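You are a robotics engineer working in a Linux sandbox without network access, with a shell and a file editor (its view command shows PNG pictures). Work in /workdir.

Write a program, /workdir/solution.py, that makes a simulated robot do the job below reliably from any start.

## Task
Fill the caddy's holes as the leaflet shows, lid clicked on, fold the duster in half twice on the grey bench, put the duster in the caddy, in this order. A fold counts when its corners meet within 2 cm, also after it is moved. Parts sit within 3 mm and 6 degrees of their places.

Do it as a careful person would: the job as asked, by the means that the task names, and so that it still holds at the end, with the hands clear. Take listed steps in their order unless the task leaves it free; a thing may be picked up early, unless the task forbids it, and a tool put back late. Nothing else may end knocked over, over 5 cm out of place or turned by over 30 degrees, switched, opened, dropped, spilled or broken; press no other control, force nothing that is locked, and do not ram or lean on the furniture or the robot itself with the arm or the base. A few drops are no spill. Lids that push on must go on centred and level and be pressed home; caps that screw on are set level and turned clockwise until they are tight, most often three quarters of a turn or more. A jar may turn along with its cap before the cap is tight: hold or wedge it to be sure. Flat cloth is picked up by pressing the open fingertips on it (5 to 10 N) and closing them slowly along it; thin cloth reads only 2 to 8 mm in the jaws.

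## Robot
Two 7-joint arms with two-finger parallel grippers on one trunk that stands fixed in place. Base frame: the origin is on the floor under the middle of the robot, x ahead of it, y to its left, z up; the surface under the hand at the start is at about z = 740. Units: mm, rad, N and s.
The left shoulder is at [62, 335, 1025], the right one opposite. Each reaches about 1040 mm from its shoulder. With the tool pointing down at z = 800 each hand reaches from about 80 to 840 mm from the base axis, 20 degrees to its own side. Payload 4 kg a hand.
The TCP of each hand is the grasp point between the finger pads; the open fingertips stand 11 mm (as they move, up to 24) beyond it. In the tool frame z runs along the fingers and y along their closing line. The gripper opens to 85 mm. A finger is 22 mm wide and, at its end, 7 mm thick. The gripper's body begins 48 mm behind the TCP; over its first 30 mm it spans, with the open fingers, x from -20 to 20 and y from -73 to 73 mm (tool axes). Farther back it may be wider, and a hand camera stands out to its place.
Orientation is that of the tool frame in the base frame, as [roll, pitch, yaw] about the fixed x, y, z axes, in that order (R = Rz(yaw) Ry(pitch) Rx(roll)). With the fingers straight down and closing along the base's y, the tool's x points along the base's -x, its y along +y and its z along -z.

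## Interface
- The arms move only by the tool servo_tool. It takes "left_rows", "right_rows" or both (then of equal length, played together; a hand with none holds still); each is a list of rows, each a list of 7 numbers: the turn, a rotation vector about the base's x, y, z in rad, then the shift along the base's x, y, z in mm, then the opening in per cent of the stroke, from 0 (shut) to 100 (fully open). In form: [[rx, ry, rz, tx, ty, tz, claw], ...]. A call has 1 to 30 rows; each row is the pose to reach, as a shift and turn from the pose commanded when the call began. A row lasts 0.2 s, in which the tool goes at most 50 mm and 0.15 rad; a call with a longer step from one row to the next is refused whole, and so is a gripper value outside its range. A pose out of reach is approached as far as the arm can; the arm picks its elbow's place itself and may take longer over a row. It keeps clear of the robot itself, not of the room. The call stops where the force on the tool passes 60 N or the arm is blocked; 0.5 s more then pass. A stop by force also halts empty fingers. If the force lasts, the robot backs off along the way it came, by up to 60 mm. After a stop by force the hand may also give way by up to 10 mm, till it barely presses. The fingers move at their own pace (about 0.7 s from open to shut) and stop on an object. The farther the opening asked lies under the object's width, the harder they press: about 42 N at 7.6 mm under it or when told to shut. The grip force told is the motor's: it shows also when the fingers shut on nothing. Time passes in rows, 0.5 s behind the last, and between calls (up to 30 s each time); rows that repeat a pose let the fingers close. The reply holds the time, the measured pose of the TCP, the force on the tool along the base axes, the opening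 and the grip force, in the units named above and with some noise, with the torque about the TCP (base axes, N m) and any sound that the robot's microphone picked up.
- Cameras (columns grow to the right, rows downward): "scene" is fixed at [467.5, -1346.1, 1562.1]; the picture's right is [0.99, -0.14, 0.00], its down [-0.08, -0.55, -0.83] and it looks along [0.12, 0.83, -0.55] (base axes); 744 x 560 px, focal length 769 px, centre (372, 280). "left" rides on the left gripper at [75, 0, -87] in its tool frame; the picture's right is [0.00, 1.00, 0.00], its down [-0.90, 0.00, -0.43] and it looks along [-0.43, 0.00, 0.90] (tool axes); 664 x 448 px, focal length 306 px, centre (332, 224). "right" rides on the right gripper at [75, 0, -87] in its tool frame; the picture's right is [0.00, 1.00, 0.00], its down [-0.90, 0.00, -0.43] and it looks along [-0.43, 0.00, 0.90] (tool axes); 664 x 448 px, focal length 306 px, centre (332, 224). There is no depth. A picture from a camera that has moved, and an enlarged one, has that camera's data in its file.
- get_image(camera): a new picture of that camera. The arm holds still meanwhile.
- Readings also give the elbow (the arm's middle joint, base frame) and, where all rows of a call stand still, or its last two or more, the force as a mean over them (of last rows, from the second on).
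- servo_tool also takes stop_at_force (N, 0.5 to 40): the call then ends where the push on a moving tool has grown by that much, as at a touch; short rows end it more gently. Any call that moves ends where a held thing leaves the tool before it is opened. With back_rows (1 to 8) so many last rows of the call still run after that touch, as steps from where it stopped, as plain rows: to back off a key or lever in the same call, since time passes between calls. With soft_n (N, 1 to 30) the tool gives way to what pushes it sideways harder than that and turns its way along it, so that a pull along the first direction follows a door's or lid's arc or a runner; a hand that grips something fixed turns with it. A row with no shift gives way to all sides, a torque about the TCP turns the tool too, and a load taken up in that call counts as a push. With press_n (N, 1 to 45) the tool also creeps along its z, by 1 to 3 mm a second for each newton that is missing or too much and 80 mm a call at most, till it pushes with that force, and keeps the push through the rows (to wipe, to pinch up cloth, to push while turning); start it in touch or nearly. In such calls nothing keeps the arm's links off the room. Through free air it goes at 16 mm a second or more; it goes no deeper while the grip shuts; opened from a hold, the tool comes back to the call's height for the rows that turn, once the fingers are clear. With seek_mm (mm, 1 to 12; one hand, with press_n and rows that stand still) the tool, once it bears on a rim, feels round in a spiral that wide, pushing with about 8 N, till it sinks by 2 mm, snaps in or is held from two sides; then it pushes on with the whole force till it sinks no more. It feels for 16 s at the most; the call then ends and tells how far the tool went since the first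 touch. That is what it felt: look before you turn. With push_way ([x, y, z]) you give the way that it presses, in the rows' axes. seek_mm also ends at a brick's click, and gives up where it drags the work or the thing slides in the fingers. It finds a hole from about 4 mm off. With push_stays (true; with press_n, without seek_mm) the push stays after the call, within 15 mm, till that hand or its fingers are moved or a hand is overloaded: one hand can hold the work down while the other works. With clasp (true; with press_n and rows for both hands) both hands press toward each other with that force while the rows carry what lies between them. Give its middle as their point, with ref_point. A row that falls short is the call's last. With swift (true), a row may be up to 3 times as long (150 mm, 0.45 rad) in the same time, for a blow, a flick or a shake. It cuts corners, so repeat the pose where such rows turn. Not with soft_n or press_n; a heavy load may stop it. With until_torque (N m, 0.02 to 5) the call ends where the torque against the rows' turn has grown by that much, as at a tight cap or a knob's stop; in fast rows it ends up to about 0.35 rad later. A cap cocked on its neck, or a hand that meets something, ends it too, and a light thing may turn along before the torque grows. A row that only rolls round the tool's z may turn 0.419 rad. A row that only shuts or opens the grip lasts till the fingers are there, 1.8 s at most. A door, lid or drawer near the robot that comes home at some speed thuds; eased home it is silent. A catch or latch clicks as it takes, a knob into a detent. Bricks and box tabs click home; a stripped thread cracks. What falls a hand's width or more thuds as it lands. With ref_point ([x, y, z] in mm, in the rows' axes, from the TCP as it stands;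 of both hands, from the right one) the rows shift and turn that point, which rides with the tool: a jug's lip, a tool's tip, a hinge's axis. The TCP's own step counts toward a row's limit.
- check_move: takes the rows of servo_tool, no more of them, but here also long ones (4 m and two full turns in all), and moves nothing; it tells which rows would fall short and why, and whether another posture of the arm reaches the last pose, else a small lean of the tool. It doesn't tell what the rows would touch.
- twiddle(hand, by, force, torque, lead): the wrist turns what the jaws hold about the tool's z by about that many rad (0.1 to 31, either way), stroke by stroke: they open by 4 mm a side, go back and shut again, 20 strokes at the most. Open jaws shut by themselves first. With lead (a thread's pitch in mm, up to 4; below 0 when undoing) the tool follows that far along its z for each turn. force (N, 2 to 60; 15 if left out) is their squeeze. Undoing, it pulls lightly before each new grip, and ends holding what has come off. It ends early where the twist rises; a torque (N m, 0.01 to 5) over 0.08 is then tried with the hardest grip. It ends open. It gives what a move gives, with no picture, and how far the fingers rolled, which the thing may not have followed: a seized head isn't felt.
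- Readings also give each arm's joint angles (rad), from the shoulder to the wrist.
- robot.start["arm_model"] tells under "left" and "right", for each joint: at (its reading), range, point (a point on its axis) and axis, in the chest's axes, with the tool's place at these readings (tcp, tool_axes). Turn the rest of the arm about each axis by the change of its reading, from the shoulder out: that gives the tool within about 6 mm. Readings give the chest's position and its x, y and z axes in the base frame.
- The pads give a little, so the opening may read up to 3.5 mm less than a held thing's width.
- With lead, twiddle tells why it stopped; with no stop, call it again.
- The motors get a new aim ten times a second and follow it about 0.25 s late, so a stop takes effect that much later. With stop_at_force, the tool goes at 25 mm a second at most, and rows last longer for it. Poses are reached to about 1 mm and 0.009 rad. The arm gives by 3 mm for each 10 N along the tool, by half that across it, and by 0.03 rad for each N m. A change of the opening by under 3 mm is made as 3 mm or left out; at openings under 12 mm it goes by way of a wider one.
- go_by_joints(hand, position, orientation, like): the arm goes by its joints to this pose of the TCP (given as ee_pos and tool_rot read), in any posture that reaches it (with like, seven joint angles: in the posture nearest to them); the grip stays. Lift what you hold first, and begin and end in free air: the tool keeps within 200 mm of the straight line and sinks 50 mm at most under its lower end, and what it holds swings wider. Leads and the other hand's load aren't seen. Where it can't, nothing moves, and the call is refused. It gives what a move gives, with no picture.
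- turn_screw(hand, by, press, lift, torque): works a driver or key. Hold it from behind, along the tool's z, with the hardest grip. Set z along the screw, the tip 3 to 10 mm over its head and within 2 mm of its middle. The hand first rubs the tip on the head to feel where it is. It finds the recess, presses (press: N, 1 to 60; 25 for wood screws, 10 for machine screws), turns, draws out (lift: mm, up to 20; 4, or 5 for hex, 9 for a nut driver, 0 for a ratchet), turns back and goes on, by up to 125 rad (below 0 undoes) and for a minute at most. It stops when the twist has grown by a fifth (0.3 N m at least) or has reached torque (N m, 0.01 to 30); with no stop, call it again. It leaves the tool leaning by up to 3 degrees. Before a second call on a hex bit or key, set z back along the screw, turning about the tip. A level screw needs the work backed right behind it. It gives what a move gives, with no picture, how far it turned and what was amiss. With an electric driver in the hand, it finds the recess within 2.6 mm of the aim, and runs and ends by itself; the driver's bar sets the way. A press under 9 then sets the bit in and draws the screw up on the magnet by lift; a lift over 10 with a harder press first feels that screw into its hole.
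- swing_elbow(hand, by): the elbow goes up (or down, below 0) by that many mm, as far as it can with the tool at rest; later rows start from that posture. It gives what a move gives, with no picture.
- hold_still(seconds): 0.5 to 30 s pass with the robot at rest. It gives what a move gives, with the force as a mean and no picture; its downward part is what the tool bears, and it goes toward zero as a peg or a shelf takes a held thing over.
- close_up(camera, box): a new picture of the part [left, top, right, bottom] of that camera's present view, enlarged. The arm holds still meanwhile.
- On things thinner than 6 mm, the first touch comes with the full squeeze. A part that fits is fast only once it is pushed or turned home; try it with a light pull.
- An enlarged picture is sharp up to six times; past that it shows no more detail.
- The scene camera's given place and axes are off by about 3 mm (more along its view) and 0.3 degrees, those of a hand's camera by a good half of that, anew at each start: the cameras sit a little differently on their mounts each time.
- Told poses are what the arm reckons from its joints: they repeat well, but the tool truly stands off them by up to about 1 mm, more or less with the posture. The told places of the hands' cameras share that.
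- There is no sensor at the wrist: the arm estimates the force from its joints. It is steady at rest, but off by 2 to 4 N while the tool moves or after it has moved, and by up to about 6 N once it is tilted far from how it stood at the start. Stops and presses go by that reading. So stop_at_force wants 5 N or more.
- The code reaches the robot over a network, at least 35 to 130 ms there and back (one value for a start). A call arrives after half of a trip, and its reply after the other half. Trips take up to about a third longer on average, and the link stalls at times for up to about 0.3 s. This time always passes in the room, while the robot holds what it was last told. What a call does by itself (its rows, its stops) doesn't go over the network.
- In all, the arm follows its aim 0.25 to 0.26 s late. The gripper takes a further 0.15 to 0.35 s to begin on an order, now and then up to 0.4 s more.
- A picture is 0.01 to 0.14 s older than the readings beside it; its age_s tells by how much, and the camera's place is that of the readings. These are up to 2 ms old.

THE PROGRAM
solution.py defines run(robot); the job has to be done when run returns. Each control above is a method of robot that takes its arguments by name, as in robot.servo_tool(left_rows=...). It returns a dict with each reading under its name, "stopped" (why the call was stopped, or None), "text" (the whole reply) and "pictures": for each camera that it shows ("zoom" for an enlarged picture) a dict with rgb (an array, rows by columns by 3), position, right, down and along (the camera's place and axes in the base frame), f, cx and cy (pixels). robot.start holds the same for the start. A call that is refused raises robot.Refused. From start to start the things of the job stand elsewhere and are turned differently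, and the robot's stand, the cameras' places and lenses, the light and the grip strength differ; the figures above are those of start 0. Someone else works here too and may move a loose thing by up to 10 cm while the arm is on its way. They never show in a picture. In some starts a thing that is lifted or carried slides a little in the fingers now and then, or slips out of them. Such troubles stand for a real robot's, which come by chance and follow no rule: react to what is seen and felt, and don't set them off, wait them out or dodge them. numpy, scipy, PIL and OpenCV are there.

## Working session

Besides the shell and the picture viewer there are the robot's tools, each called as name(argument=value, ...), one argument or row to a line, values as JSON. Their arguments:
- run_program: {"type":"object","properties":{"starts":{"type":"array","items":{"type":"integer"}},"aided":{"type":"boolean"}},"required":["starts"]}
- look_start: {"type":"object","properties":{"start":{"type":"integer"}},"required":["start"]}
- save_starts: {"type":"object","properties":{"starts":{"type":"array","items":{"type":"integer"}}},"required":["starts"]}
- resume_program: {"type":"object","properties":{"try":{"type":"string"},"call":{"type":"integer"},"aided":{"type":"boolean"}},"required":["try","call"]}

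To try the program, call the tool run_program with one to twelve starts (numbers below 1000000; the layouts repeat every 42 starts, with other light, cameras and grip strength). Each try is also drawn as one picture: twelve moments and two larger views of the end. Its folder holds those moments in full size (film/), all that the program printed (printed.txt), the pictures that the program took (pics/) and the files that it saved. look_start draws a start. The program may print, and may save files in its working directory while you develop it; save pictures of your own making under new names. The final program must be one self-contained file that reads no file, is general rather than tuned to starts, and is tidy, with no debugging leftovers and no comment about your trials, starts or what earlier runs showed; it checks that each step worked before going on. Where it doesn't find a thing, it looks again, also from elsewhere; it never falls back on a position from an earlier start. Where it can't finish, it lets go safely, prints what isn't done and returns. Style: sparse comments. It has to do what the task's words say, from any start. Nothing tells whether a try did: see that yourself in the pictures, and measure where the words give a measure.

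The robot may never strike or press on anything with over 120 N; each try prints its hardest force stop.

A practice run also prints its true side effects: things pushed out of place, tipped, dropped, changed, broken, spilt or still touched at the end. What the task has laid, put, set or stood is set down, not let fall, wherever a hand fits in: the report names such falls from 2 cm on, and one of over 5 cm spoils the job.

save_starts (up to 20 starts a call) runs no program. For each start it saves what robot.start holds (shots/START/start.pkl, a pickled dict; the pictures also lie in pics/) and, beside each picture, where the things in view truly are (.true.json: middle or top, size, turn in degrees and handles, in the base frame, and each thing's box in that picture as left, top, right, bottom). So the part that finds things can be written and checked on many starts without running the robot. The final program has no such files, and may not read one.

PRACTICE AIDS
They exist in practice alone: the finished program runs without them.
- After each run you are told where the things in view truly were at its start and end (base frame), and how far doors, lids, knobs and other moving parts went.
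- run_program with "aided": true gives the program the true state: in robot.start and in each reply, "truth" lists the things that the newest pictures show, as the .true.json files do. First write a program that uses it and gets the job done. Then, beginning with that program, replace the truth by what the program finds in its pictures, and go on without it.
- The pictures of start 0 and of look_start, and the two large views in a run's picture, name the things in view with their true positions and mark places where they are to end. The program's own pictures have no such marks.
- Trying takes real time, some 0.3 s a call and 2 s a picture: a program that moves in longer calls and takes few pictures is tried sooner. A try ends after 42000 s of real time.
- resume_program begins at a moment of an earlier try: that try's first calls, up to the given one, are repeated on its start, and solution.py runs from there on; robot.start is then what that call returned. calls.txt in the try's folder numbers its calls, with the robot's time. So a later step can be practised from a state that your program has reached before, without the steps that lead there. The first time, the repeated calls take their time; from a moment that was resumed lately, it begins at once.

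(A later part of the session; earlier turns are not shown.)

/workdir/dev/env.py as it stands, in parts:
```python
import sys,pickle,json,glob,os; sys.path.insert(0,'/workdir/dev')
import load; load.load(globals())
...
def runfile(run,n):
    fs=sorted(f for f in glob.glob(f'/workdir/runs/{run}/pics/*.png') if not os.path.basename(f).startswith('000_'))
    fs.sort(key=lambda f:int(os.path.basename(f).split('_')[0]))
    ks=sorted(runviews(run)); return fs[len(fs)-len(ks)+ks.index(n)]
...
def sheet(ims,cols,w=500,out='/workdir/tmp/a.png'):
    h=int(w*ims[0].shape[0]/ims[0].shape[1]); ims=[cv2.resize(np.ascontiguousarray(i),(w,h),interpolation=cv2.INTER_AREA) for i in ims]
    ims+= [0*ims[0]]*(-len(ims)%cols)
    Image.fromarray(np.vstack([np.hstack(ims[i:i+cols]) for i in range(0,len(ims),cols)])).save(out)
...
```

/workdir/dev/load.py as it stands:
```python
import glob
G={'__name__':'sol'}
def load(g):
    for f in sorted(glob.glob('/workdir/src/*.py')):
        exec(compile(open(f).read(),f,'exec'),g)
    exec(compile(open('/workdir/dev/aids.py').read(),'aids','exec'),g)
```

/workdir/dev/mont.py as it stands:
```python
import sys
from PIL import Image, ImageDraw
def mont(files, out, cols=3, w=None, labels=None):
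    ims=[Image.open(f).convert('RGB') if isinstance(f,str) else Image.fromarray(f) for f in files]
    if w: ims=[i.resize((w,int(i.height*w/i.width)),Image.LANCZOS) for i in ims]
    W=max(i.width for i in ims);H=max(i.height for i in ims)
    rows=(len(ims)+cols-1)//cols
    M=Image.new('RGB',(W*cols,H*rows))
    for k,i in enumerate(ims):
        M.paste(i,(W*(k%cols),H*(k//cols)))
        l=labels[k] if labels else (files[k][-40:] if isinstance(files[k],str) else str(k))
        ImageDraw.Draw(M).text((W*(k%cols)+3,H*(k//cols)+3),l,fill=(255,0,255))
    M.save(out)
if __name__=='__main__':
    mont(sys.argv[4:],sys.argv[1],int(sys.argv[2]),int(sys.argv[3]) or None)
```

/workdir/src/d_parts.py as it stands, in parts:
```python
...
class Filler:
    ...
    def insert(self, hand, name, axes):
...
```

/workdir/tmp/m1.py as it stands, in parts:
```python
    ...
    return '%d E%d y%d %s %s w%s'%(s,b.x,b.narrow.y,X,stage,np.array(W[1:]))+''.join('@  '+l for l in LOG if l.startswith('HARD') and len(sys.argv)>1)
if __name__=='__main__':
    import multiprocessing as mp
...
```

run_program(
  starts=[100,101,102,103,104,105,106,107,108,111,112,113],
)

```text
start 100: the program ran to its end; ended at 1948 s after 978 calls; force stops 0; side effects: none; picture: runs/086_start100/film.png
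truly, at the start (base frame, mm): wooden caddy middle [566.0, -431.0, 757.0], turned 87.0 degrees; blue polish can middle [686.0, -219.0, 761.0], turned -88.0 degrees; white lime stick middle [539.0, -215.0, 768.0], turned -133.0 degrees; red rouge bar middle [455.0, 84.0, 771.0], turned -31.0 degrees; dabbing brush middle [474.0, -45.0, 781.0], turned -177.0 degrees; can lid middle [477.0, 266.0, 745.0], turned 28.0 degrees; duster middle [556.0, 157.0, 759.0], its own corners [[597.0, 254.0, 749.0], [560.0, 171.0, 741.0], [486.0, 25.0, 741.0], [577.0, 106.0, 742.0]], 22% lying open; grey bench top [675.0, -130.0, 740.0], turned -90.0 degrees; caddy top [524.0, -429.0, 746.0], turned 87.0 degrees
truly, at the end (base frame, mm): wooden caddy middle [565.0, -431.0, 757.0], turned 87.0 degrees; blue polish can middle [674.0, -511.0, 767.0], turned -122.0 degrees; white lime stick middle [677.0, -446.0, 774.0], turned 119.0 degrees; red rouge bar middle [680.0, -394.0, 777.0], turned -93.0 degrees; dabbing brush middle [682.0, -348.0, 787.0], turned -120.0 degrees; can lid middle [674.0, -511.0, 786.0], turned -96.0 degrees; duster middle [550.0, 31.0, 746.0], its own corners [[589.0, -97.0, 742.0], [422.0, -92.0, 741.0], [474.0, 76.0, 741.0], [675.0, 90.0, 741.0]], 61% lying open; grey bench top [675.0, -130.0, 740.0], turned -90.0 degrees; caddy top [523.0, -429.0, 746.0], turned 87.0 degrees
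the duster is not in the jaws; trying again
the jaws jammed on the duster; trying again
the duster is not in the jaws; trying again
the jaws jammed on the duster; trying again
the jaws jammed on the duster; trying again
the jaws jammed on the duster; trying again
the jaws jammed on the duster; trying again
the jaws jammed on the duster; trying again
the jaws jammed on the duster; trying again
the jaws jammed on the duster; trying again
the duster does not stand out flat over the edge; trying again
Stopping: the duster could not be folded and put away.
Not done: the duster does not lie folded twice in the caddy.

start 101: the program ran to its end; ended at 2237 s after 1071 calls; force stops 0; side effects: none; picture: runs/086_start101/film.png
truly, at the start (base frame, mm): wooden caddy middle [595.0, -285.0, 757.0], turned 177.0 degrees; blue polish can middle [519.0, 440.0, 761.0], turned -55.0 degrees; white lime stick middle [376.0, 152.0, 768.0], turned 30.0 degrees; red rouge bar middle [368.0, 205.0, 771.0], turned -139.0 degrees; dabbing brush middle [515.0, 1.0, 781.0], turned -146.0 degrees; can lid middle [448.0, 311.0, 745.0], turned -87.0 degrees; duster middle [644.0, 241.0, 759.0], its own corners [[700.0, 327.0, 741.0], [651.0, 257.0, 741.0], [561.0, 106.0, 741.0], [703.0, 194.0, 741.0]], 23% lying open; grey bench top [675.0, -30.0, 740.0], turned -90.0 degrees; caddy top [592.0, -327.0, 746.0], turned 177.0 degrees
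truly, at the end (base frame, mm): wooden caddy middle [597.0, -291.0, 757.0], turned 178.0 degrees; blue polish can middle [674.0, -180.0, 767.0], turned -148.0 degrees; white lime stick middle [609.0, -179.0, 774.0], turned -49.0 degrees; red rouge bar middle [557.0, -177.0, 777.0], turned 178.0 degrees; dabbing brush middle [511.0, -175.0, 787.0], turned -176.0 degrees; can lid middle [674.0, -180.0, 786.0], turned -149.0 degrees; duster middle [590.0, 19.0, 748.0], its own corners [[598.0, -94.0, 748.0], [472.0, 117.0, 741.0], [643.0, 180.0, 766.0], [605.0, -40.0, 760.0]], 48% lying open; grey bench top [675.0, -30.0, 740.0], turned -90.0 degrees; caddy top [595.0, -333.0, 746.0], turned 178.0 degrees
the load left the fingers; trying again
the jaws jammed on the duster; trying again
the jaws jammed on the duster; trying again
the jaws jammed on the duster; trying again
Stopping: the duster could not be folded and put away.
Not done: the duster does not lie folded twice in the caddy.

start 102: the program ran to its end; ended at 585 s after 280 calls; force stops 0; side effects: none; picture: runs/086_start102/film.png
truly, at the start (base frame, mm): wooden caddy middle [540.0, -494.0, 757.0], turned 109.0 degrees; blue polish can middle [394.0, -135.0, 761.0], turned -161.0 degrees; white lime stick middle [549.0, -147.0, 768.0], turned -119.0 degrees; red rouge bar middle [270.0, 267.0, 771.0], turned -6.0 degrees; dabbing brush middle [490.0, -75.0, 781.0], turned -70.0 degrees; can lid middle [410.0, 236.0, 745.0], turned 80.0 degrees; duster middle [508.0, 274.0, 761.0], its own corners [[519.0, 379.0, 741.0], [500.0, 291.0, 741.0], [454.0, 133.0, 741.0], [568.0, 261.0, 741.0]], 21% lying open; grey bench top [575.0, -80.0, 740.0], turned -90.0 degrees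; caddy top [500.0, -508.0, 746.0], turned 109.0 degrees
truly, at the end (base frame, mm): wooden caddy middle [539.0, -494.0, 757.0], turned 109.0 degrees; blue polish can middle [669.0, -526.0, 767.0], turned 143.0 degrees; white lime stick middle [648.0, -464.0, 774.0], turned 155.0 degrees; red rouge bar middle [630.0, -415.0, 777.0], turned -160.0 degrees; dabbing brush middle [615.0, -371.0, 787.0], turned -171.0 degrees; can lid middle [669.0, -526.0, 786.0], turned -5.0 degrees; duster middle [505.0, -504.0, 749.0], its own corners [[545.0, -413.0, 748.0], [546.0, -410.0, 747.0], [547.0, -414.0, 750.0], [537.0, -411.0, 752.0]], 27% lying open; caddy top [499.0, -508.0, 746.0], turned 109.0 degrees

start 103: the program ran to its end; ended at 921 s after 443 calls; force stops 0; side effects: none; picture: runs/086_start103/film.png
truly, at the start (base frame, mm): wooden caddy middle [520.0, -506.0, 757.0], turned 44.0 degrees; blue polish can middle [433.0, 112.0, 761.0], turned -113.0 degrees; white lime stick middle [423.0, -211.0, 768.0], turned 57.0 degrees; red rouge bar middle [438.0, 229.0, 771.0], turned 49.0 degrees; dabbing brush middle [331.0, -218.0, 781.0], turned 93.0 degrees; can lid middle [344.0, 232.0, 745.0], turned -100.0 degrees; duster middle [497.0, 106.0, 761.0], its own corners [[547.0, 193.0, 741.0], [528.0, 104.0, 741.0], [519.0, -41.0, 741.0], [477.0, 34.0, 764.0]], 26% lying open; grey bench top [625.0, -130.0, 740.0], turned -90.0 degrees; caddy top [491.0, -476.0, 746.0], turned 44.0 degrees
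truly, at the end (base frame, mm): wooden caddy middle [521.0, -506.0, 757.0], turned 44.0 degrees; blue polish can middle [547.0, -639.0, 767.0], turned -167.0 degrees; white lime stick middle [594.0, -593.0, 774.0], turned 86.0 degrees; red rouge bar middle [631.0, -557.0, 777.0], turned 44.0 degrees; dabbing brush middle [664.0, -525.0, 787.0], turned 121.0 degrees; can lid middle [547.0, -639.0, 786.0], turned -124.0 degrees; duster middle [503.0, -479.0, 748.0], its own corners [[598.0, -484.0, 749.0], [601.0, -471.0, 749.0], [601.0, -479.0, 749.0], [604.0, -479.0, 748.0]], 27% lying open; grey bench top [625.0, -130.0, 740.0], turned -90.0 degrees; caddy top [491.0, -476.0, 746.0], turned 44.0 degrees
the load left the fingers; trying again

start 104: the program ran to its end; ended at 2254 s after 1084 calls; force stops 0; side effects: none; picture: runs/086_start104/film.png
truly, at the start (base frame, mm): wooden caddy middle [638.0, -247.0, 757.0], turned -13.0 degrees; blue polish can middle [571.0, 301.0, 761.0], turned 152.0 degrees; white lime stick middle [444.0, -249.0, 768.0], turned -126.0 degrees; red rouge bar middle [466.0, -28.0, 771.0], turned 93.0 degrees; dabbing brush middle [399.0, 73.0, 781.0], turned 84.0 degrees; can lid middle [470.0, 69.0, 745.0], turned 23.0 degrees; duster middle [672.0, 145.0, 761.0], its own corners [[709.0, 241.0, 741.0], [679.0, 153.0, 741.0], [629.0, -1.0, 741.0], [728.0, 90.0, 741.0]], 22% lying open; grey bench top [725.0, -130.0, 740.0], turned -90.0 degrees; caddy top [648.0, -207.0, 746.0], turned -13.0 degrees
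truly, at the end (base frame, mm): wooden caddy middle [638.0, -247.0, 757.0], turned -13.0 degrees; blue polish can middle [540.0, -339.0, 767.0], turned 46.0 degrees; white lime stick middle [604.0, -355.0, 774.0], turned -154.0 degrees; red rouge bar middle [654.0, -367.0, 777.0], turned 76.0 degrees; dabbing brush middle [700.0, -378.0, 787.0], turned 31.0 degrees; can lid middle [540.0, -339.0, 786.0], turned -30.0 degrees; duster middle [558.0, 59.0, 741.0], its own corners [[421.0, 162.0, 741.0], [723.0, 95.0, 746.0], [729.0, 94.0, 747.0], [428.0, 162.0, 741.0]], 52% lying open; grey bench top [725.0, -130.0, 740.0], turned -90.0 degrees; caddy top [648.0, -206.0, 746.0], turned -13.0 degrees
the load left the fingers; trying again
the jaws jammed on the duster; trying again
the jaws jammed on the duster; trying again
the jaws jammed on the duster; trying again
the jaws jammed on the duster; trying again
the duster's edge did not come into the jaws; trying again
the duster's edge did not come into the jaws; trying again
Stopping: the duster could not be folded and put away.
Not done: the duster does not lie folded twice in the caddy.

start 105: the program ran to its end; ended at 2040 s after 1288 calls; force stops 0; side effects: none; picture: runs/086_start105/film.png
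truly, at the start (base frame, mm): wooden caddy middle [560.0, -427.0, 757.0], turned -147.0 degrees; blue polish can middle [440.0, 120.0, 761.0], turned -165.0 degrees; white lime stick middle [455.0, -145.0, 768.0], turned 70.0 degrees; red rouge bar middle [416.0, -15.0, 771.0], turned 55.0 degrees; dabbing brush middle [384.0, -122.0, 781.0], turned -94.0 degrees; can lid middle [436.0, 245.0, 745.0], turned -158.0 degrees; duster middle [651.0, 142.0, 760.0], its own corners [[682.0, 243.0, 741.0], [663.0, 145.0, 741.0], [612.0, 3.0, 741.0], [648.0, 116.0, 756.0]], 19% lying open; grey bench top [675.0, -180.0, 740.0], turned -90.0 degrees; caddy top [583.0, -462.0, 746.0], turned -147.0 degrees; leaflet middle [883.0, -241.0, 873.0], turned -98.0 degrees
truly, at the end (base frame, mm): wooden caddy middle [560.0, -427.0, 757.0], turned -147.0 degrees; blue polish can middle [560.0, -293.0, 767.0], turned 139.0 degrees; white lime stick middle [505.0, -328.0, 774.0], turned 74.0 degrees; red rouge bar middle [463.0, -356.0, 777.0], turned 33.0 degrees; dabbing brush middle [423.0, -383.0, 787.0], turned -91.0 degrees; can lid middle [560.0, -293.0, 786.0], turned 175.0 degrees; duster middle [485.0, 5.0, 742.0], its own corners [[358.0, 176.0, 744.0], [619.0, 154.0, 741.0], [621.0, -158.0, 746.0], [325.0, -134.0, 741.0]], 90% lying open; caddy top [583.0, -462.0, 746.0], turned -147.0 degrees
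the duster does not stand out flat over the edge; trying again
the duster does not stand out flat over the edge; trying again
the duster does not stand out flat over the edge; trying again
the duster does not stand out flat over the edge; trying again
the duster does not stand out flat over the edge; trying again
the duster does not stand out flat over the edge; trying again
the duster does not stand out flat over the edge; trying again
the duster does not stand out flat over the edge; trying again
the duster does not stand out flat over the edge; trying again
the duster's corner is not where it should be; trying again
the duster's corner is not where it should be; trying again
the duster's corner is not where it should be; trying again
the duster's corner is not where it should be; trying again
the duster does not stand out flat over the edge; trying again
the duster does not stand out flat over the edge; trying again
the duster does not stand out flat over the edge; trying again
the duster does not stand out flat over the edge; trying again
the duster's corner is not where it should be; trying again
the duster does not stand out flat over the edge; trying again
the duster does not stand out flat over the edge; trying again
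the duster's corner is not where it should be; trying again
the duster's corner is not where it should be; trying again
the duster's corner is not where it should be; trying again
the duster does not stand out flat over the edge; trying again
the duster does not stand out flat over the edge; trying again
the duster's corner is not where it should be; trying again
the duster does not stand out flat over the edge; trying again
Stopping: the duster could not be folded and put away.
Not done: the duster does not lie folded twice in the caddy.

start 106: the program ran to its end; ended at 1026 s after 496 calls; force stops 0; side effects: none; picture: runs/086_start106/film.png
truly, at the start (base frame, mm): wooden caddy middle [648.0, -244.0, 757.0], turned 169.0 degrees; blue polish can middle [436.0, -24.0, 761.0], turned -41.0 degrees; white lime stick middle [500.0, 312.0, 768.0], turned 35.0 degrees; red rouge bar middle [617.0, 547.0, 771.0], turned 176.0 degrees; dabbing brush middle [553.0, 90.0, 781.0], turned -27.0 degrees; can lid middle [531.0, 485.0, 745.0], turned 34.0 degrees; duster middle [647.0, 411.0, 761.0], its own corners [[676.0, 513.0, 747.0], [655.0, 421.0, 741.0], [595.0, 276.0, 741.0], [669.0, 373.0, 765.0]], 19% lying open; grey bench top [725.0, 70.0, 740.0], turned -90.0 degrees; caddy top [640.0, -285.0, 746.0], turned 169.0 degrees
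truly, at the end (base frame, mm): wooden caddy middle [650.0, -242.0, 757.0], turned 168.0 degrees; blue polish can middle [745.0, -145.0, 767.0], turned -68.0 degrees; white lime stick middle [681.0, -132.0, 774.0], turned -38.0 degrees; red rouge bar middle [631.0, -122.0, 777.0], turned 168.0 degrees; dabbing brush middle [585.0, -113.0, 787.0], turned -84.0 degrees; can lid middle [745.0, -145.0, 786.0], turned 69.0 degrees; duster middle [659.0, -271.0, 748.0], its own corners [[741.0, -219.0, 752.0], [744.0, -218.0, 751.0], [727.0, -215.0, 753.0], [744.0, -223.0, 752.0]], 26% lying open; grey bench top [725.0, 70.0, 740.0], turned -90.0 degrees; caddy top [642.0, -283.0, 746.0], turned 168.0 degrees

start 107: the program ran to its end; ended at 843 s after 402 calls; force stops 0; side effects: none; picture: runs/086_start107/film.png
truly, at the start (base frame, mm): wooden caddy middle [579.0, -395.0, 757.0], turned 175.0 degrees; blue polish can middle [425.0, 250.0, 761.0], turned -20.0 degrees; white lime stick middle [438.0, 174.0, 768.0], turned -129.0 degrees; red rouge bar middle [493.0, 386.0, 771.0], turned 82.0 degrees; dabbing brush middle [381.0, -241.0, 781.0], turned 144.0 degrees; can lid middle [485.0, -103.0, 745.0], turned -158.0 degrees; duster middle [598.0, 232.0, 758.0], its own corners [[639.0, 336.0, 741.0], [602.0, 258.0, 741.0], [519.0, 102.0, 741.0], [639.0, 212.0, 752.0]], 23% lying open; grey bench top [675.0, -130.0, 740.0], turned -90.0 degrees; caddy top [575.0, -437.0, 746.0], turned 175.0 degrees
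truly, at the end (base frame, mm): wooden caddy middle [579.0, -395.0, 757.0], turned 174.0 degrees; blue polish can middle [663.0, -290.0, 767.0], turned -18.0 degrees; white lime stick middle [598.0, -283.0, 774.0], turned 162.0 degrees; red rouge bar middle [547.0, -279.0, 777.0], turned -6.0 degrees; dabbing brush middle [500.0, -273.0, 787.0], turned 123.0 degrees; can lid middle [663.0, -290.0, 786.0], turned 164.0 degrees; duster middle [586.0, -434.0, 748.0], its own corners [[658.0, -369.0, 747.0], [657.0, -366.0, 749.0], [659.0, -365.0, 750.0], [657.0, -374.0, 759.0]], 26% lying open; grey bench top [675.0, -130.0, 740.0], turned -90.0 degrees; caddy top [575.0, -437.0, 746.0], turned 174.0 degrees
the load left the fingers; trying again

start 108: the program ran to its end; ended at 91 s after 49 calls; force stops 0; side effects: none; picture: runs/086_start108/film.png
truly, at the start (base frame, mm): wooden caddy middle [606.0, -165.0, 757.0], turned 7.0 degrees; blue polish can middle [503.0, 173.0, 761.0], turned -154.0 degrees; white lime stick middle [637.0, 44.0, 768.0], turned -60.0 degrees; red rouge bar middle [403.0, 431.0, 771.0], turned 58.0 degrees; dabbing brush middle [473.0, 107.0, 781.0], turned -86.0 degrees; can lid middle [541.0, 413.0, 745.0], turned 152.0 degrees; duster middle [673.0, 290.0, 757.0], its own corners [[674.0, 405.0, 741.0], [678.0, 315.0, 741.0], [660.0, 153.0, 741.0], [730.0, 259.0, 768.0]], 23% lying open; grey bench top [725.0, 20.0, 740.0], turned -90.0 degrees; caddy top [601.0, -123.0, 746.0], turned 7.0 degrees; leaflet middle [889.0, 56.0, 873.0], turned -90.0 degrees
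truly, at the end (base frame, mm): wooden caddy middle [606.0, -165.0, 757.0], turned 7.0 degrees; blue polish can middle [503.0, 173.0, 761.0], turned -154.0 degrees; white lime stick middle [637.0, 44.0, 768.0], turned -60.0 degrees; red rouge bar middle [403.0, 431.0, 771.0], turned 58.0 degrees; dabbing brush middle [473.0, 107.0, 781.0], turned -86.0 degrees; can lid middle [541.0, 413.0, 745.0], turned 152.0 degrees; duster middle [673.0, 290.0, 757.0], its own corners [[674.0, 405.0, 741.0], [678.0, 315.0, 741.0], [660.0, 153.0, 741.0], [730.0, 259.0, 768.0]], 23% lying open; grey bench top [725.0, 20.0, 740.0], turned -90.0 degrees; caddy top [601.0, -123.0, 746.0], turned 7.0 degrees
the can is not where it was; trying again
Stopping: the can was not found.
Not done: the can is not in its place.
Not done: the lid is not in its place.
Not done: the stick is not in its place.
Not done: the bar is not in its place.
Not done: the brush is not in its place.
Not done: the duster does not lie folded twice in the caddy.

start 111: the program ran to its end; ended at 574 s after 280 calls; force stops 0; side effects: none; picture: runs/086_start111/film.png
truly, at the start (base frame, mm): wooden caddy middle [567.0, -390.0, 757.0], turned 120.0 degrees; blue polish can middle [581.0, -82.0, 761.0], turned 34.0 degrees; white lime stick middle [455.0, -79.0, 768.0], turned 25.0 degrees; red rouge bar middle [360.0, 333.0, 771.0], turned -145.0 degrees; dabbing brush middle [396.0, -3.0, 781.0], turned 129.0 degrees; can lid middle [407.0, 258.0, 745.0], turned 36.0 degrees; duster middle [563.0, 295.0, 764.0], its own corners [[603.0, 374.0, 741.0], [601.0, 284.0, 741.0], [555.0, 142.0, 748.0], [543.0, 233.0, 773.0]], 25% lying open; grey bench top [675.0, -80.0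, 740.0], turned -90.0 degrees; caddy top [531.0, -411.0, 746.0], turned 120.0 degrees; leaflet middle [806.0, 22.0, 873.0], turned -88.0 degrees
truly, at the end (base frame, mm): wooden caddy middle [568.0, -391.0, 757.0], turned 120.0 degrees; blue polish can middle [703.0, -400.0, 767.0], turned -11.0 degrees; white lime stick middle [670.0, -343.0, 774.0], turned -66.0 degrees; red rouge bar middle [645.0, -299.0, 777.0], turned 120.0 degrees; dabbing brush middle [621.0, -257.0, 788.0], turned 24.0 degrees; can lid middle [703.0, -400.0, 786.0], turned -84.0 degrees; duster middle [536.0, -405.0, 749.0], its own corners [[557.0, -307.0, 748.0], [559.0, -305.0, 747.0], [562.0, -312.0, 749.0], [558.0, -307.0, 749.0]], 27% lying open; grey bench top [675.0, -80.0, 740.0], turned -90.0 degrees; caddy top [531.0, -412.0, 746.0], turned 120.0 degrees

start 112: the program ran to its end; ended at 776 s after 373 calls; force stops 0; side effects: none; picture: runs/086_start112/film.png
truly, at the start (base frame, mm): wooden caddy middle [608.0, -470.0, 757.0], turned 133.0 degrees; blue polish can middle [506.0, -127.0, 761.0], turned 130.0 degrees; white lime stick middle [482.0, -231.0, 768.0], turned -114.0 degrees; red rouge bar middle [478.0, -10.0, 771.0], turned -105.0 degrees; dabbing brush middle [720.0, -246.0, 781.0], turned -43.0 degrees; can lid middle [480.0, 74.0, 745.0], turned -126.0 degrees; duster middle [709.0, 193.0, 756.0], its own corners [[779.0, 254.0, 741.0], [730.0, 201.0, 741.0], [634.0, 52.0, 741.0], [744.0, 155.0, 757.0]], 24% lying open; grey bench top [725.0, -130.0, 740.0], turned -90.0 degrees; caddy top [578.0, -499.0, 746.0], turned 133.0 degrees
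truly, at the end (base frame, mm): wooden caddy middle [609.0, -470.0, 757.0], turned 133.0 degrees; blue polish can middle [742.0, -446.0, 767.0], turned 68.0 degrees; white lime stick middle [696.0, -398.0, 774.0], turned -175.0 degrees; red rouge bar middle [662.0, -361.0, 777.0], turned 133.0 degrees; dabbing brush middle [629.0, -326.0, 787.0], turned -91.0 degrees; can lid middle [742.0, -446.0, 786.0], turned 157.0 degrees; duster middle [577.0, -488.0, 748.0], its own corners [[596.0, -390.0, 748.0], [595.0, -389.0, 749.0], [584.0, -389.0, 755.0], [596.0, -391.0, 747.0]], 27% lying open; grey bench top [725.0, -130.0, 740.0], turned -90.0 degrees; caddy top [578.0, -499.0, 746.0], turned 133.0 degrees

start 113: the program ran to its end; ended at 644 s after 320 calls; force stops 0; side effects: none; picture: runs/086_start113/film.png
truly, at the start (base frame, mm): wooden caddy middle [512.0, -475.0, 757.0], turned 29.0 degrees; blue polish can middle [410.0, 270.0, 761.0], turned 39.0 degrees; white lime stick middle [367.0, -131.0, 768.0], turned 9.0 degrees; red rouge bar middle [380.0, 129.0, 771.0], turned 127.0 degrees; dabbing brush middle [371.0, -18.0, 781.0], turned 119.0 degrees; can lid middle [441.0, -221.0, 745.0], turned -161.0 degrees; duster middle [606.0, 173.0, 757.0], its own corners [[640.0, 262.0, 741.0], [615.0, 169.0, 741.0], [561.0, 27.0, 741.0], [699.0, 137.0, 741.0]], 23% lying open; grey bench top [625.0, -180.0, 740.0], turned -90.0 degrees; caddy top [492.0, -439.0, 746.0], turned 29.0 degrees; leaflet middle [817.0, -178.0, 873.0], turned -89.0 degrees
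truly, at the end (base frame, mm): wooden caddy middle [513.0, -475.0, 757.0], turned 29.0 degrees; blue polish can middle [503.0, -610.0, 767.0], turned -36.0 degrees; white lime stick middle [560.0, -578.0, 774.0], turned 8.0 degrees; red rouge bar middle [605.0, -553.0, 777.0], turned 119.0 degrees; dabbing brush middle [646.0, -531.0, 787.0], turned 104.0 degrees; can lid middle [503.0, -610.0, 786.0], turned -147.0 degrees; duster middle [501.0, -451.0, 748.0], its own corners [[602.0, -470.0, 749.0], [600.0, -460.0, 752.0], [598.0, -465.0, 752.0], [599.0, -471.0, 748.0]], 27% lying open; grey bench top [625.0, -180.0, 740.0], turned -90.0 degrees; caddy top [492.0, -439.0, 746.0], turned 29.0 degrees
```

```bash
cd /workdir && cp solution.py tmp/solution_086.py && cp -r src tmp/src_086; ls runs/086_start100 runs/086_start108; ls runs/086_start100/pics | wc -l; ls runs/086_start108/pics | head -70 | tr '\n' ' '; head -c 1500 runs/086_start108/calls.txt; ls keep | head -3
```

```text
runs/086_start100:
calls.txt
film
film.png
pics
printed.txt
solution.py

runs/086_start108:
calls.txt
film
film.png
pics
printed.txt
solution.py
494
000_left.json 000_left.png 000_right.json 000_right.png 000_scene.json 000_scene.png 003_left.json 003_left.png 004_right.json 004_right.png 005_scene.json 005_scene.png 006_zoom.json 006_zoom.png 007_zoom.json 007_zoom.png 009_left.json 009_left.png 012_right.json 012_right.png 016_zoom.json 016_zoom.png 019_zoom.json 019_zoom.png 021_right.json 021_right.png 024_left.json 024_left.png 026_left.json 026_left.png 030_left.json 030_left.png 033_left.json 033_left.png 035_left.json 035_left.png 038_left.json 038_left.png 040_right.json 040_right.png 043_right.json 043_right.png 047_left.json 047_left.png 049_left.json 049_left.png 052_left.json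 052_left.png 054_left.json 054_left.png 057_right.json 057_right.png 059_right.json 059_right.png 1 6.6 s servo_tool
2 6.7 s get_image
3 6.8 s get_image
4 6.9 s get_image
5 8.9 s close_up
6 9.2 s close_up
7 11.5 s servo_tool
8 11.6 s get_image
9 14.0 s servo_tool
10 14.1 s get_image
11 24.2 s servo_tool
12 28.9 s servo_tool
13 28.9 s close_up
14 30.0 s servo_tool
15 30.1 s close_up
16 33.1 s servo_tool
17 33.1 s get_image
18 35.4 s servo_tool
19 35.5 s get_image
20 37.7 s servo_tool
21 37.8 s get_image
22 42.1 s servo_tool
23 45.8 s servo_tool
24 45.9 s get_image
25 48.1 s servo_tool
26 48.2 s get_image
27 51.5 s servo_tool
28 51.6 s get_image
29 53.2 s servo_tool
30 53.3 s get_image
31 56.8 s servo_tool
32 56.9 s get_image
33 59.1 s servo_tool
34 59.2 s get_image
35 64.1 s servo_tool
36 68.3 s servo_tool
37 68.4 s get_image
38 71.4 s servo_tool
39 71.5 s get_image
40 75.6 s servo_tool
41 75.7 s get_image
42 77.5 s servo_tool
43 77.5 s get_image
44 81.5 s servo_tool
45 81.6 s get_image
46 84.0 s servo_tool
47 84.1 s get_image
48 88.0 s servo_tool
49 91.0 s servo_tool
084_start25.pkl
084_start26.pkl
084_start32.pkl
```

```bash
cd /workdir && for s in 100 101 104 105 108; do tar cf keep/086_$s.tar runs/086_start$s/pics; done; du -sh keep; cat > tmp/q.py <<'EOF'
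import sys; sys.path.insert(0,'/workdir/dev')
from env import *
def files(run): return sorted(glob.glob(f'/workdir/runs/{run}/pics/*.png'),key=lambda f:int(os.path.basename(f).split('_')[0]))
if __name__=='__main__':
  ims=[]
  for a in sys.argv[3:]:
    if 'start' in a: r=a; continue
    lo,_,hi=a.partition('-')
    for f in files(r):
        b=os.path.basename(f)
        if int(lo)<=int(b.split('_')[0])<=int(hi or lo):
            im=np.array(Image.open(f).convert('RGB')); cv2.putText(im,b[:-4],(4,32),0,1.1,(255,0,255),2); ims.append(im)
  sheet(ims,int(sys.argv[1]),int(sys.argv[2]))
EOF
python3 tmp/q.py 3 560 086_start108 3-5 9-26; cat runs/086_start108/pics/016_zoom.json
```

```text
512M	keep
{"position": [557.2, 437.8, 945.7], "right": [0.8671, -0.4983, -0.0012], "down": [-0.4976, -0.8659, 0.0503], "along": [-0.0261, -0.043, -0.9988], "f": 736.1, "cx": 334.4, "cy": 137.4, "age_s": 0.027}
```

View /workdir/tmp/a.png

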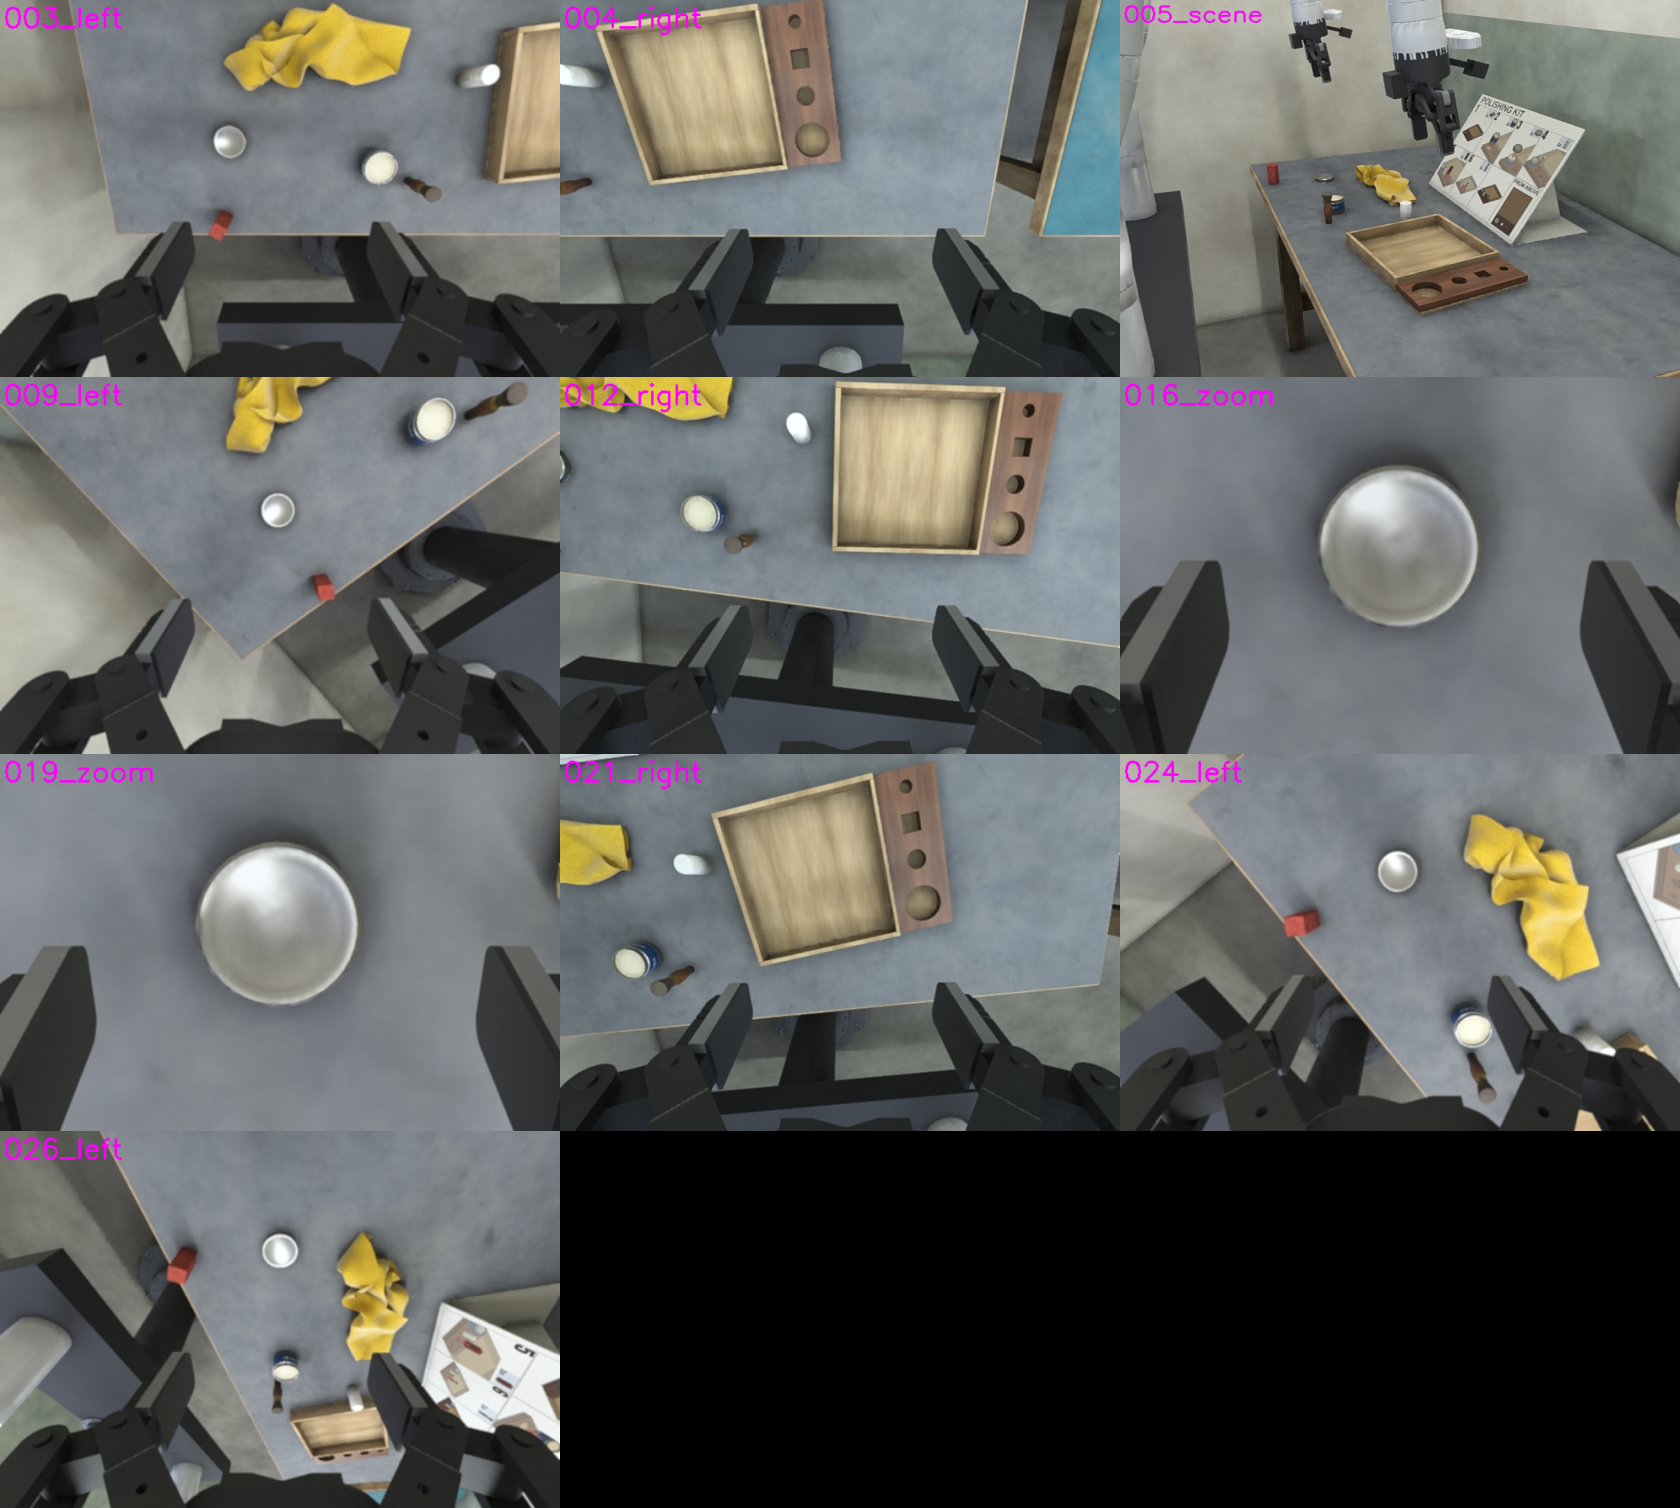

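```bash
cd /workdir; ls runs/086_start108/pics | wc -l; sed -n 135,262p src/b_vision.py; cat dev/t_wide.py
```

```text
54
        self.spots = np.zeros((0, 4, 3))

    def edge(self, points, tangents, face, other_face):
        rows = np.stack(np.broadcast_arrays(points, tangents, face, other_face), 1)
        self.edges = np.concatenate([self.edges, rows])
        return self

    def line(self, a, b, count, face=UP, other_face=UP):
        a, b = np.array(a, float), np.array(b, float)
        return self.edge(a + np.outer((np.arange(count) + 0.5) / count, b - a), unit(b - a), face, other_face)

    def frame(self, middle, half, z, count):
        corners = [at(np.add(middle, np.multiply(half, s)), z) for s in ((1, 1), (-1, 1), (-1, -1), (1, -1))]
        for k in range(4):
            self.line(corners[k - 1], corners[k], count)
        return self

    def ring(self, radius, z, count, end=0, middle=(0, 0)):
        """A circle on the side of a round thing (inside, for a radius below 0), or at its upper (1) or lower (-1) end."""
        out = np.array([at(way(a), 0) for a in (np.arange(count) + 0.5) * 2 * math.pi / count])
        return self.edge(at(middle, z) + radius * out, np.cross(UP, out), out, end * UP if end else out)

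    def spot(self, tone, points, facing=UP):
        rows = np.stack(np.broadcast_arrays(np.atleast_2d(points), unit(facing), *TONES[tone]), 1)
        self.spots = np.concatenate([self.spots, rows])
        return self

    def above(self, z):
        """This shape without its edges under a height."""
        shape = copy.copy(self)
        shape.edges = self.edges[self.edges[:, 0, 2] > z]
        return shape

    def facing(self, view, origins, axes):
        """The camera's place in the thing's frame; a round thing is spun to face it."""
        eye = np.einsum("nij,ni->nj", axes, view.origin - origins)
        if not len(self.profile):
            return eye, axes
        spun = axes @ turn(np.outer(np.arctan2(eye[:, 1], eye[:, 0]), UP))
        return np.stack([np.hypot(eye[:, 0], eye[:, 1]), 0 * eye[:, 0], eye[:, 2]], 1), spun

    def covered(self, points, eye):
        """Whether the top of a round thing hides these points."""
        if not len(self.profile):
            return np.zeros(points.shape[:2], bool)
        radius, top = self.profile[-1]
        sight = eye[:, None] - points
        share = (top - points[..., 2]) / np.maximum(sight[..., 2], 1e-3)
        crossing = points[..., :2] + share[..., None] * sight[..., :2]
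        return (points[..., 2] < top - 12) & ((crossing ** 2).sum(-1) < (radius - 0.3) ** 2)

    def outline(self, view, origins, axes, every=1):
        eye, axes = self.facing(view, origins, axes)
        points, tangents, face, other_face = self.edges[::every].transpose(1, 0, 2)
        seen = np.maximum(eye @ face.T - (points * face).sum(1), eye @ other_face.T - (points * other_face).sum(1)) > 0
        points, tangents = (np.broadcast_to(a, (len(eye),) + a.shape) for a in (points, tangents))
        if len(self.profile) and self.profile[-1, 1] > 20:
            z = np.repeat(np.arange(4, self.profile[-1, 1] - 2, 6 * every), 2)
            radius = np.interp(z, self.profile[:, 1], self.profile[:, 0])
            angle = np.arccos(np.minimum(radius / np.maximum(eye[:, :1], 1e-3), 1)) * np.resize([1, -1], len(z))
            sides = np.stack(np.broadcast_arrays(radius * np.cos(angle), radius * np.sin(angle), z), -1)
            points = np.concatenate([points, sides], 1)
            tangents = np.concatenate([tangents, np.broadcast_to(UP, sides.shape)], 1)
            seen = np.concatenate([seen, eye[:, :1] > radius + 0.1 * np.abs(eye[:, 2:])], 1)
        back = axes.transpose(0, 2, 1)
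        return origins[:, None] + points @ back, tangents @ back, seen & ~self.covered(points, eye)

    def edge_votes(self, view, origins, axes, blur, every=1):
        points, tangents, seen = self.outline(view, origins, axes, every)
        pixels = view.project(points)
        dx, dy = np.moveaxis(view.project(points + tangents) - pixels, -1, 0)
        xx, xy, yy = np.moveaxis(sample(view.tensor(blur * view.scale(origins.mean(0))), pixels), -1, 0)
        crosswise = np.maximum(xx * dy * dy - 2 * xy * dx * dy + yy * dx * dx, 0) / (dx * dx + dy * dy + 1e-9)
        strength = np.maximum(np.sqrt(crosswise) - np.sqrt(np.maximum(xx + yy - crosswise, 0)), 0)
        weight = seen * sample(view.open, pixels)
        return (weight * strength / (strength + 0.15)).mean(1), weight.mean(1)

    def tone_votes(self, view, origins, axes):
        eye, axes = self.facing(view, origins, axes)
        points, facing, low, high = self.spots.transpose(1, 0, 2)
        seen = eye @ facing.T - (points * facing).sum(1) > 0.2 * np.linalg.norm(eye, axis=1, keepdims=True)
        points = np.broadcast_to(points, (len(eye),) + points.shape)
        pixels = view.project(origins[:, None] + points @ axes.transpose(0, 2, 1))
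        weight = (seen & ~self.covered(points, eye)) * sample(view.open, pixels)
        return (weight * likeness(sample(view.tones, pixels), low, high)).mean(1), weight.mean(1)

    def tone_score(self, views, origins, axes):
        votes, weight = np.sum([self.tone_votes(view, origins, axes) for view in views], 0)
        return votes / np.maximum(weight, 0.25)

    def edge_score(self, views, origins, axes, blur, every=1):
        votes, weight = np.sum([self.edge_votes(view, origins, axes, blur, every) for view in views], 0)
        return votes / np.maximum(weight, 0.2)

    def score(self, views, origins, axes, blur, every=1):
        return self.edge_score(views, origins, axes, blur, every) * (0.2 + 0.8 * self.tone_score(views, origins, axes))


def standing(z=BENCH_Z, rest=np.eye(3), pivot=(0, 0, 0)):
    """Makes rows of x, y and yaw into poses of a thing with its pivot at height z, a number or a function of rows."""
    def poses(rows):
        axes = turn(np.outer(rows[:, 2], UP)) @ rest
        heights = z(rows) if callable(z) else np.full(len(rows), z)
        return np.c_[rows[:, :2], heights] - axes @ np.asarray(pivot, float), axes
    return poses


def lattice(*ranges):
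    return np.stack(np.meshgrid(*ranges, indexing="ij"), -1).reshape(-1, len(ranges)).astype(float)


def refine(shape, views, poses, row, units, coarse, fine=0.5):
    """Climbs to the best pose near row, in steps and with a blur that shrink from coarse to fine."""
    near = [0, -0.5, 0.5, -1, 1, -1.7, 1.7][:{1: 7, 2: 7, 3: 5}.get(np.count_nonzero(units), 3)]
    moves = lattice(*[np.array(near) * u if u else [0] for u in units])
    row, step = np.array(row, float), float(coarse)
    for _ in range(60):
        judge = shape.score if step > 2.5 else shape.edge_score
        index = int(np.argmax(judge(views, *poses(row + 1.5 * step * moves), max(step, fine))))
        row = row + 1.5 * step * moves[index]
        if index == 0:
            step /= 2
            if step < fine / 10:
                break
    return row, float(shape.score(views, *poses(row[None]), fine)[0])


def search(shape, views, poses, rows, units, coarse, fine=0.5, tries=3):
import sys,time; sys.path.insert(0,'dev')
from env import *
N={'blue polish can':'can','can lid':'lid','white lime stick':'stick','red rouge bar':'bar','dabbing brush':'brush'}
ims=[]
for s in map(int,sys.argv[1:]):
    d=pickle.load(open(f'shots/{s}/start.pkl','rb')); T=true_of(s); t0=time.time()
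    rig=Rig(type('R',(),{'start':d})); V=[rig.view_of(c,d['pictures'][c]) for c in ('left','right','scene')]
    b,sb=search(bench_shape(),V,standing(),lattice(np.arange(450,1000,10),np.arange(-500,500,10),[0]),(1,1,0.002),8,2)
    o='%2d bench %.0f %.2f'%(s,norm(b[:2]-T['grey bench']['top'][:2]),sb)
    for v in V: v.balance(None,(b[:2]-BENCH_HALF,b[:2]+[60,610]))
    c,sc=search(caddy_shape(),V,standing(),lattice(b[0]+np.arange(-260,200,16),b[1]+np.arange(-520,520,16),np.arange(0,6.28,.175)),(1,1,0.008),8,1.5)
    t=T['wooden caddy']; o+=' caddy %.0f %.0f %.2f'%(norm(c[:2]-t['centre'][:2]),math.degrees(wrap(c[2]-math.radians(t['yaw']))),sc)
    l,sl=search(leaflet_shape(),V,standing(),lattice(b[0]+np.arange(0,320,20),b[1]+np.arange(-420,420,20),np.arange(-.6,.61,.12)-1.57),(1,1,0.005),10,2)
    t=T.get('leaflet'); o+=' leaf %s %.2f (%d %d %d)'%('%.0f'%norm(l[:2]-t['centre'][:2]) if t else '-',sl,*(l-b)[:2],math.degrees(l[2]))
    ims.append(draw(V[2].rgb.copy(),V[2],leaflet_shape(),*standing()(l[None])))
    for n,k in N.items():
        bar=k=='bar'
        r,sr=search(SHAPES[k],V[:2],standing(),lattice(b[0]+np.arange(-340,150,4),b[1]+np.arange(-600,600,4),[0,.52,1.05] if bar else [0]),(1,1,.07*bar),3,1.2)
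        o+=' %s %.0f %.2f'%(k,norm(r[:2]-T[n]['centre'][:2]),sr)
    print(o,'%.0fs'%(time.time()-t0),flush=True)
mont(ims[:3],'tmp/m.png',3,600)
```

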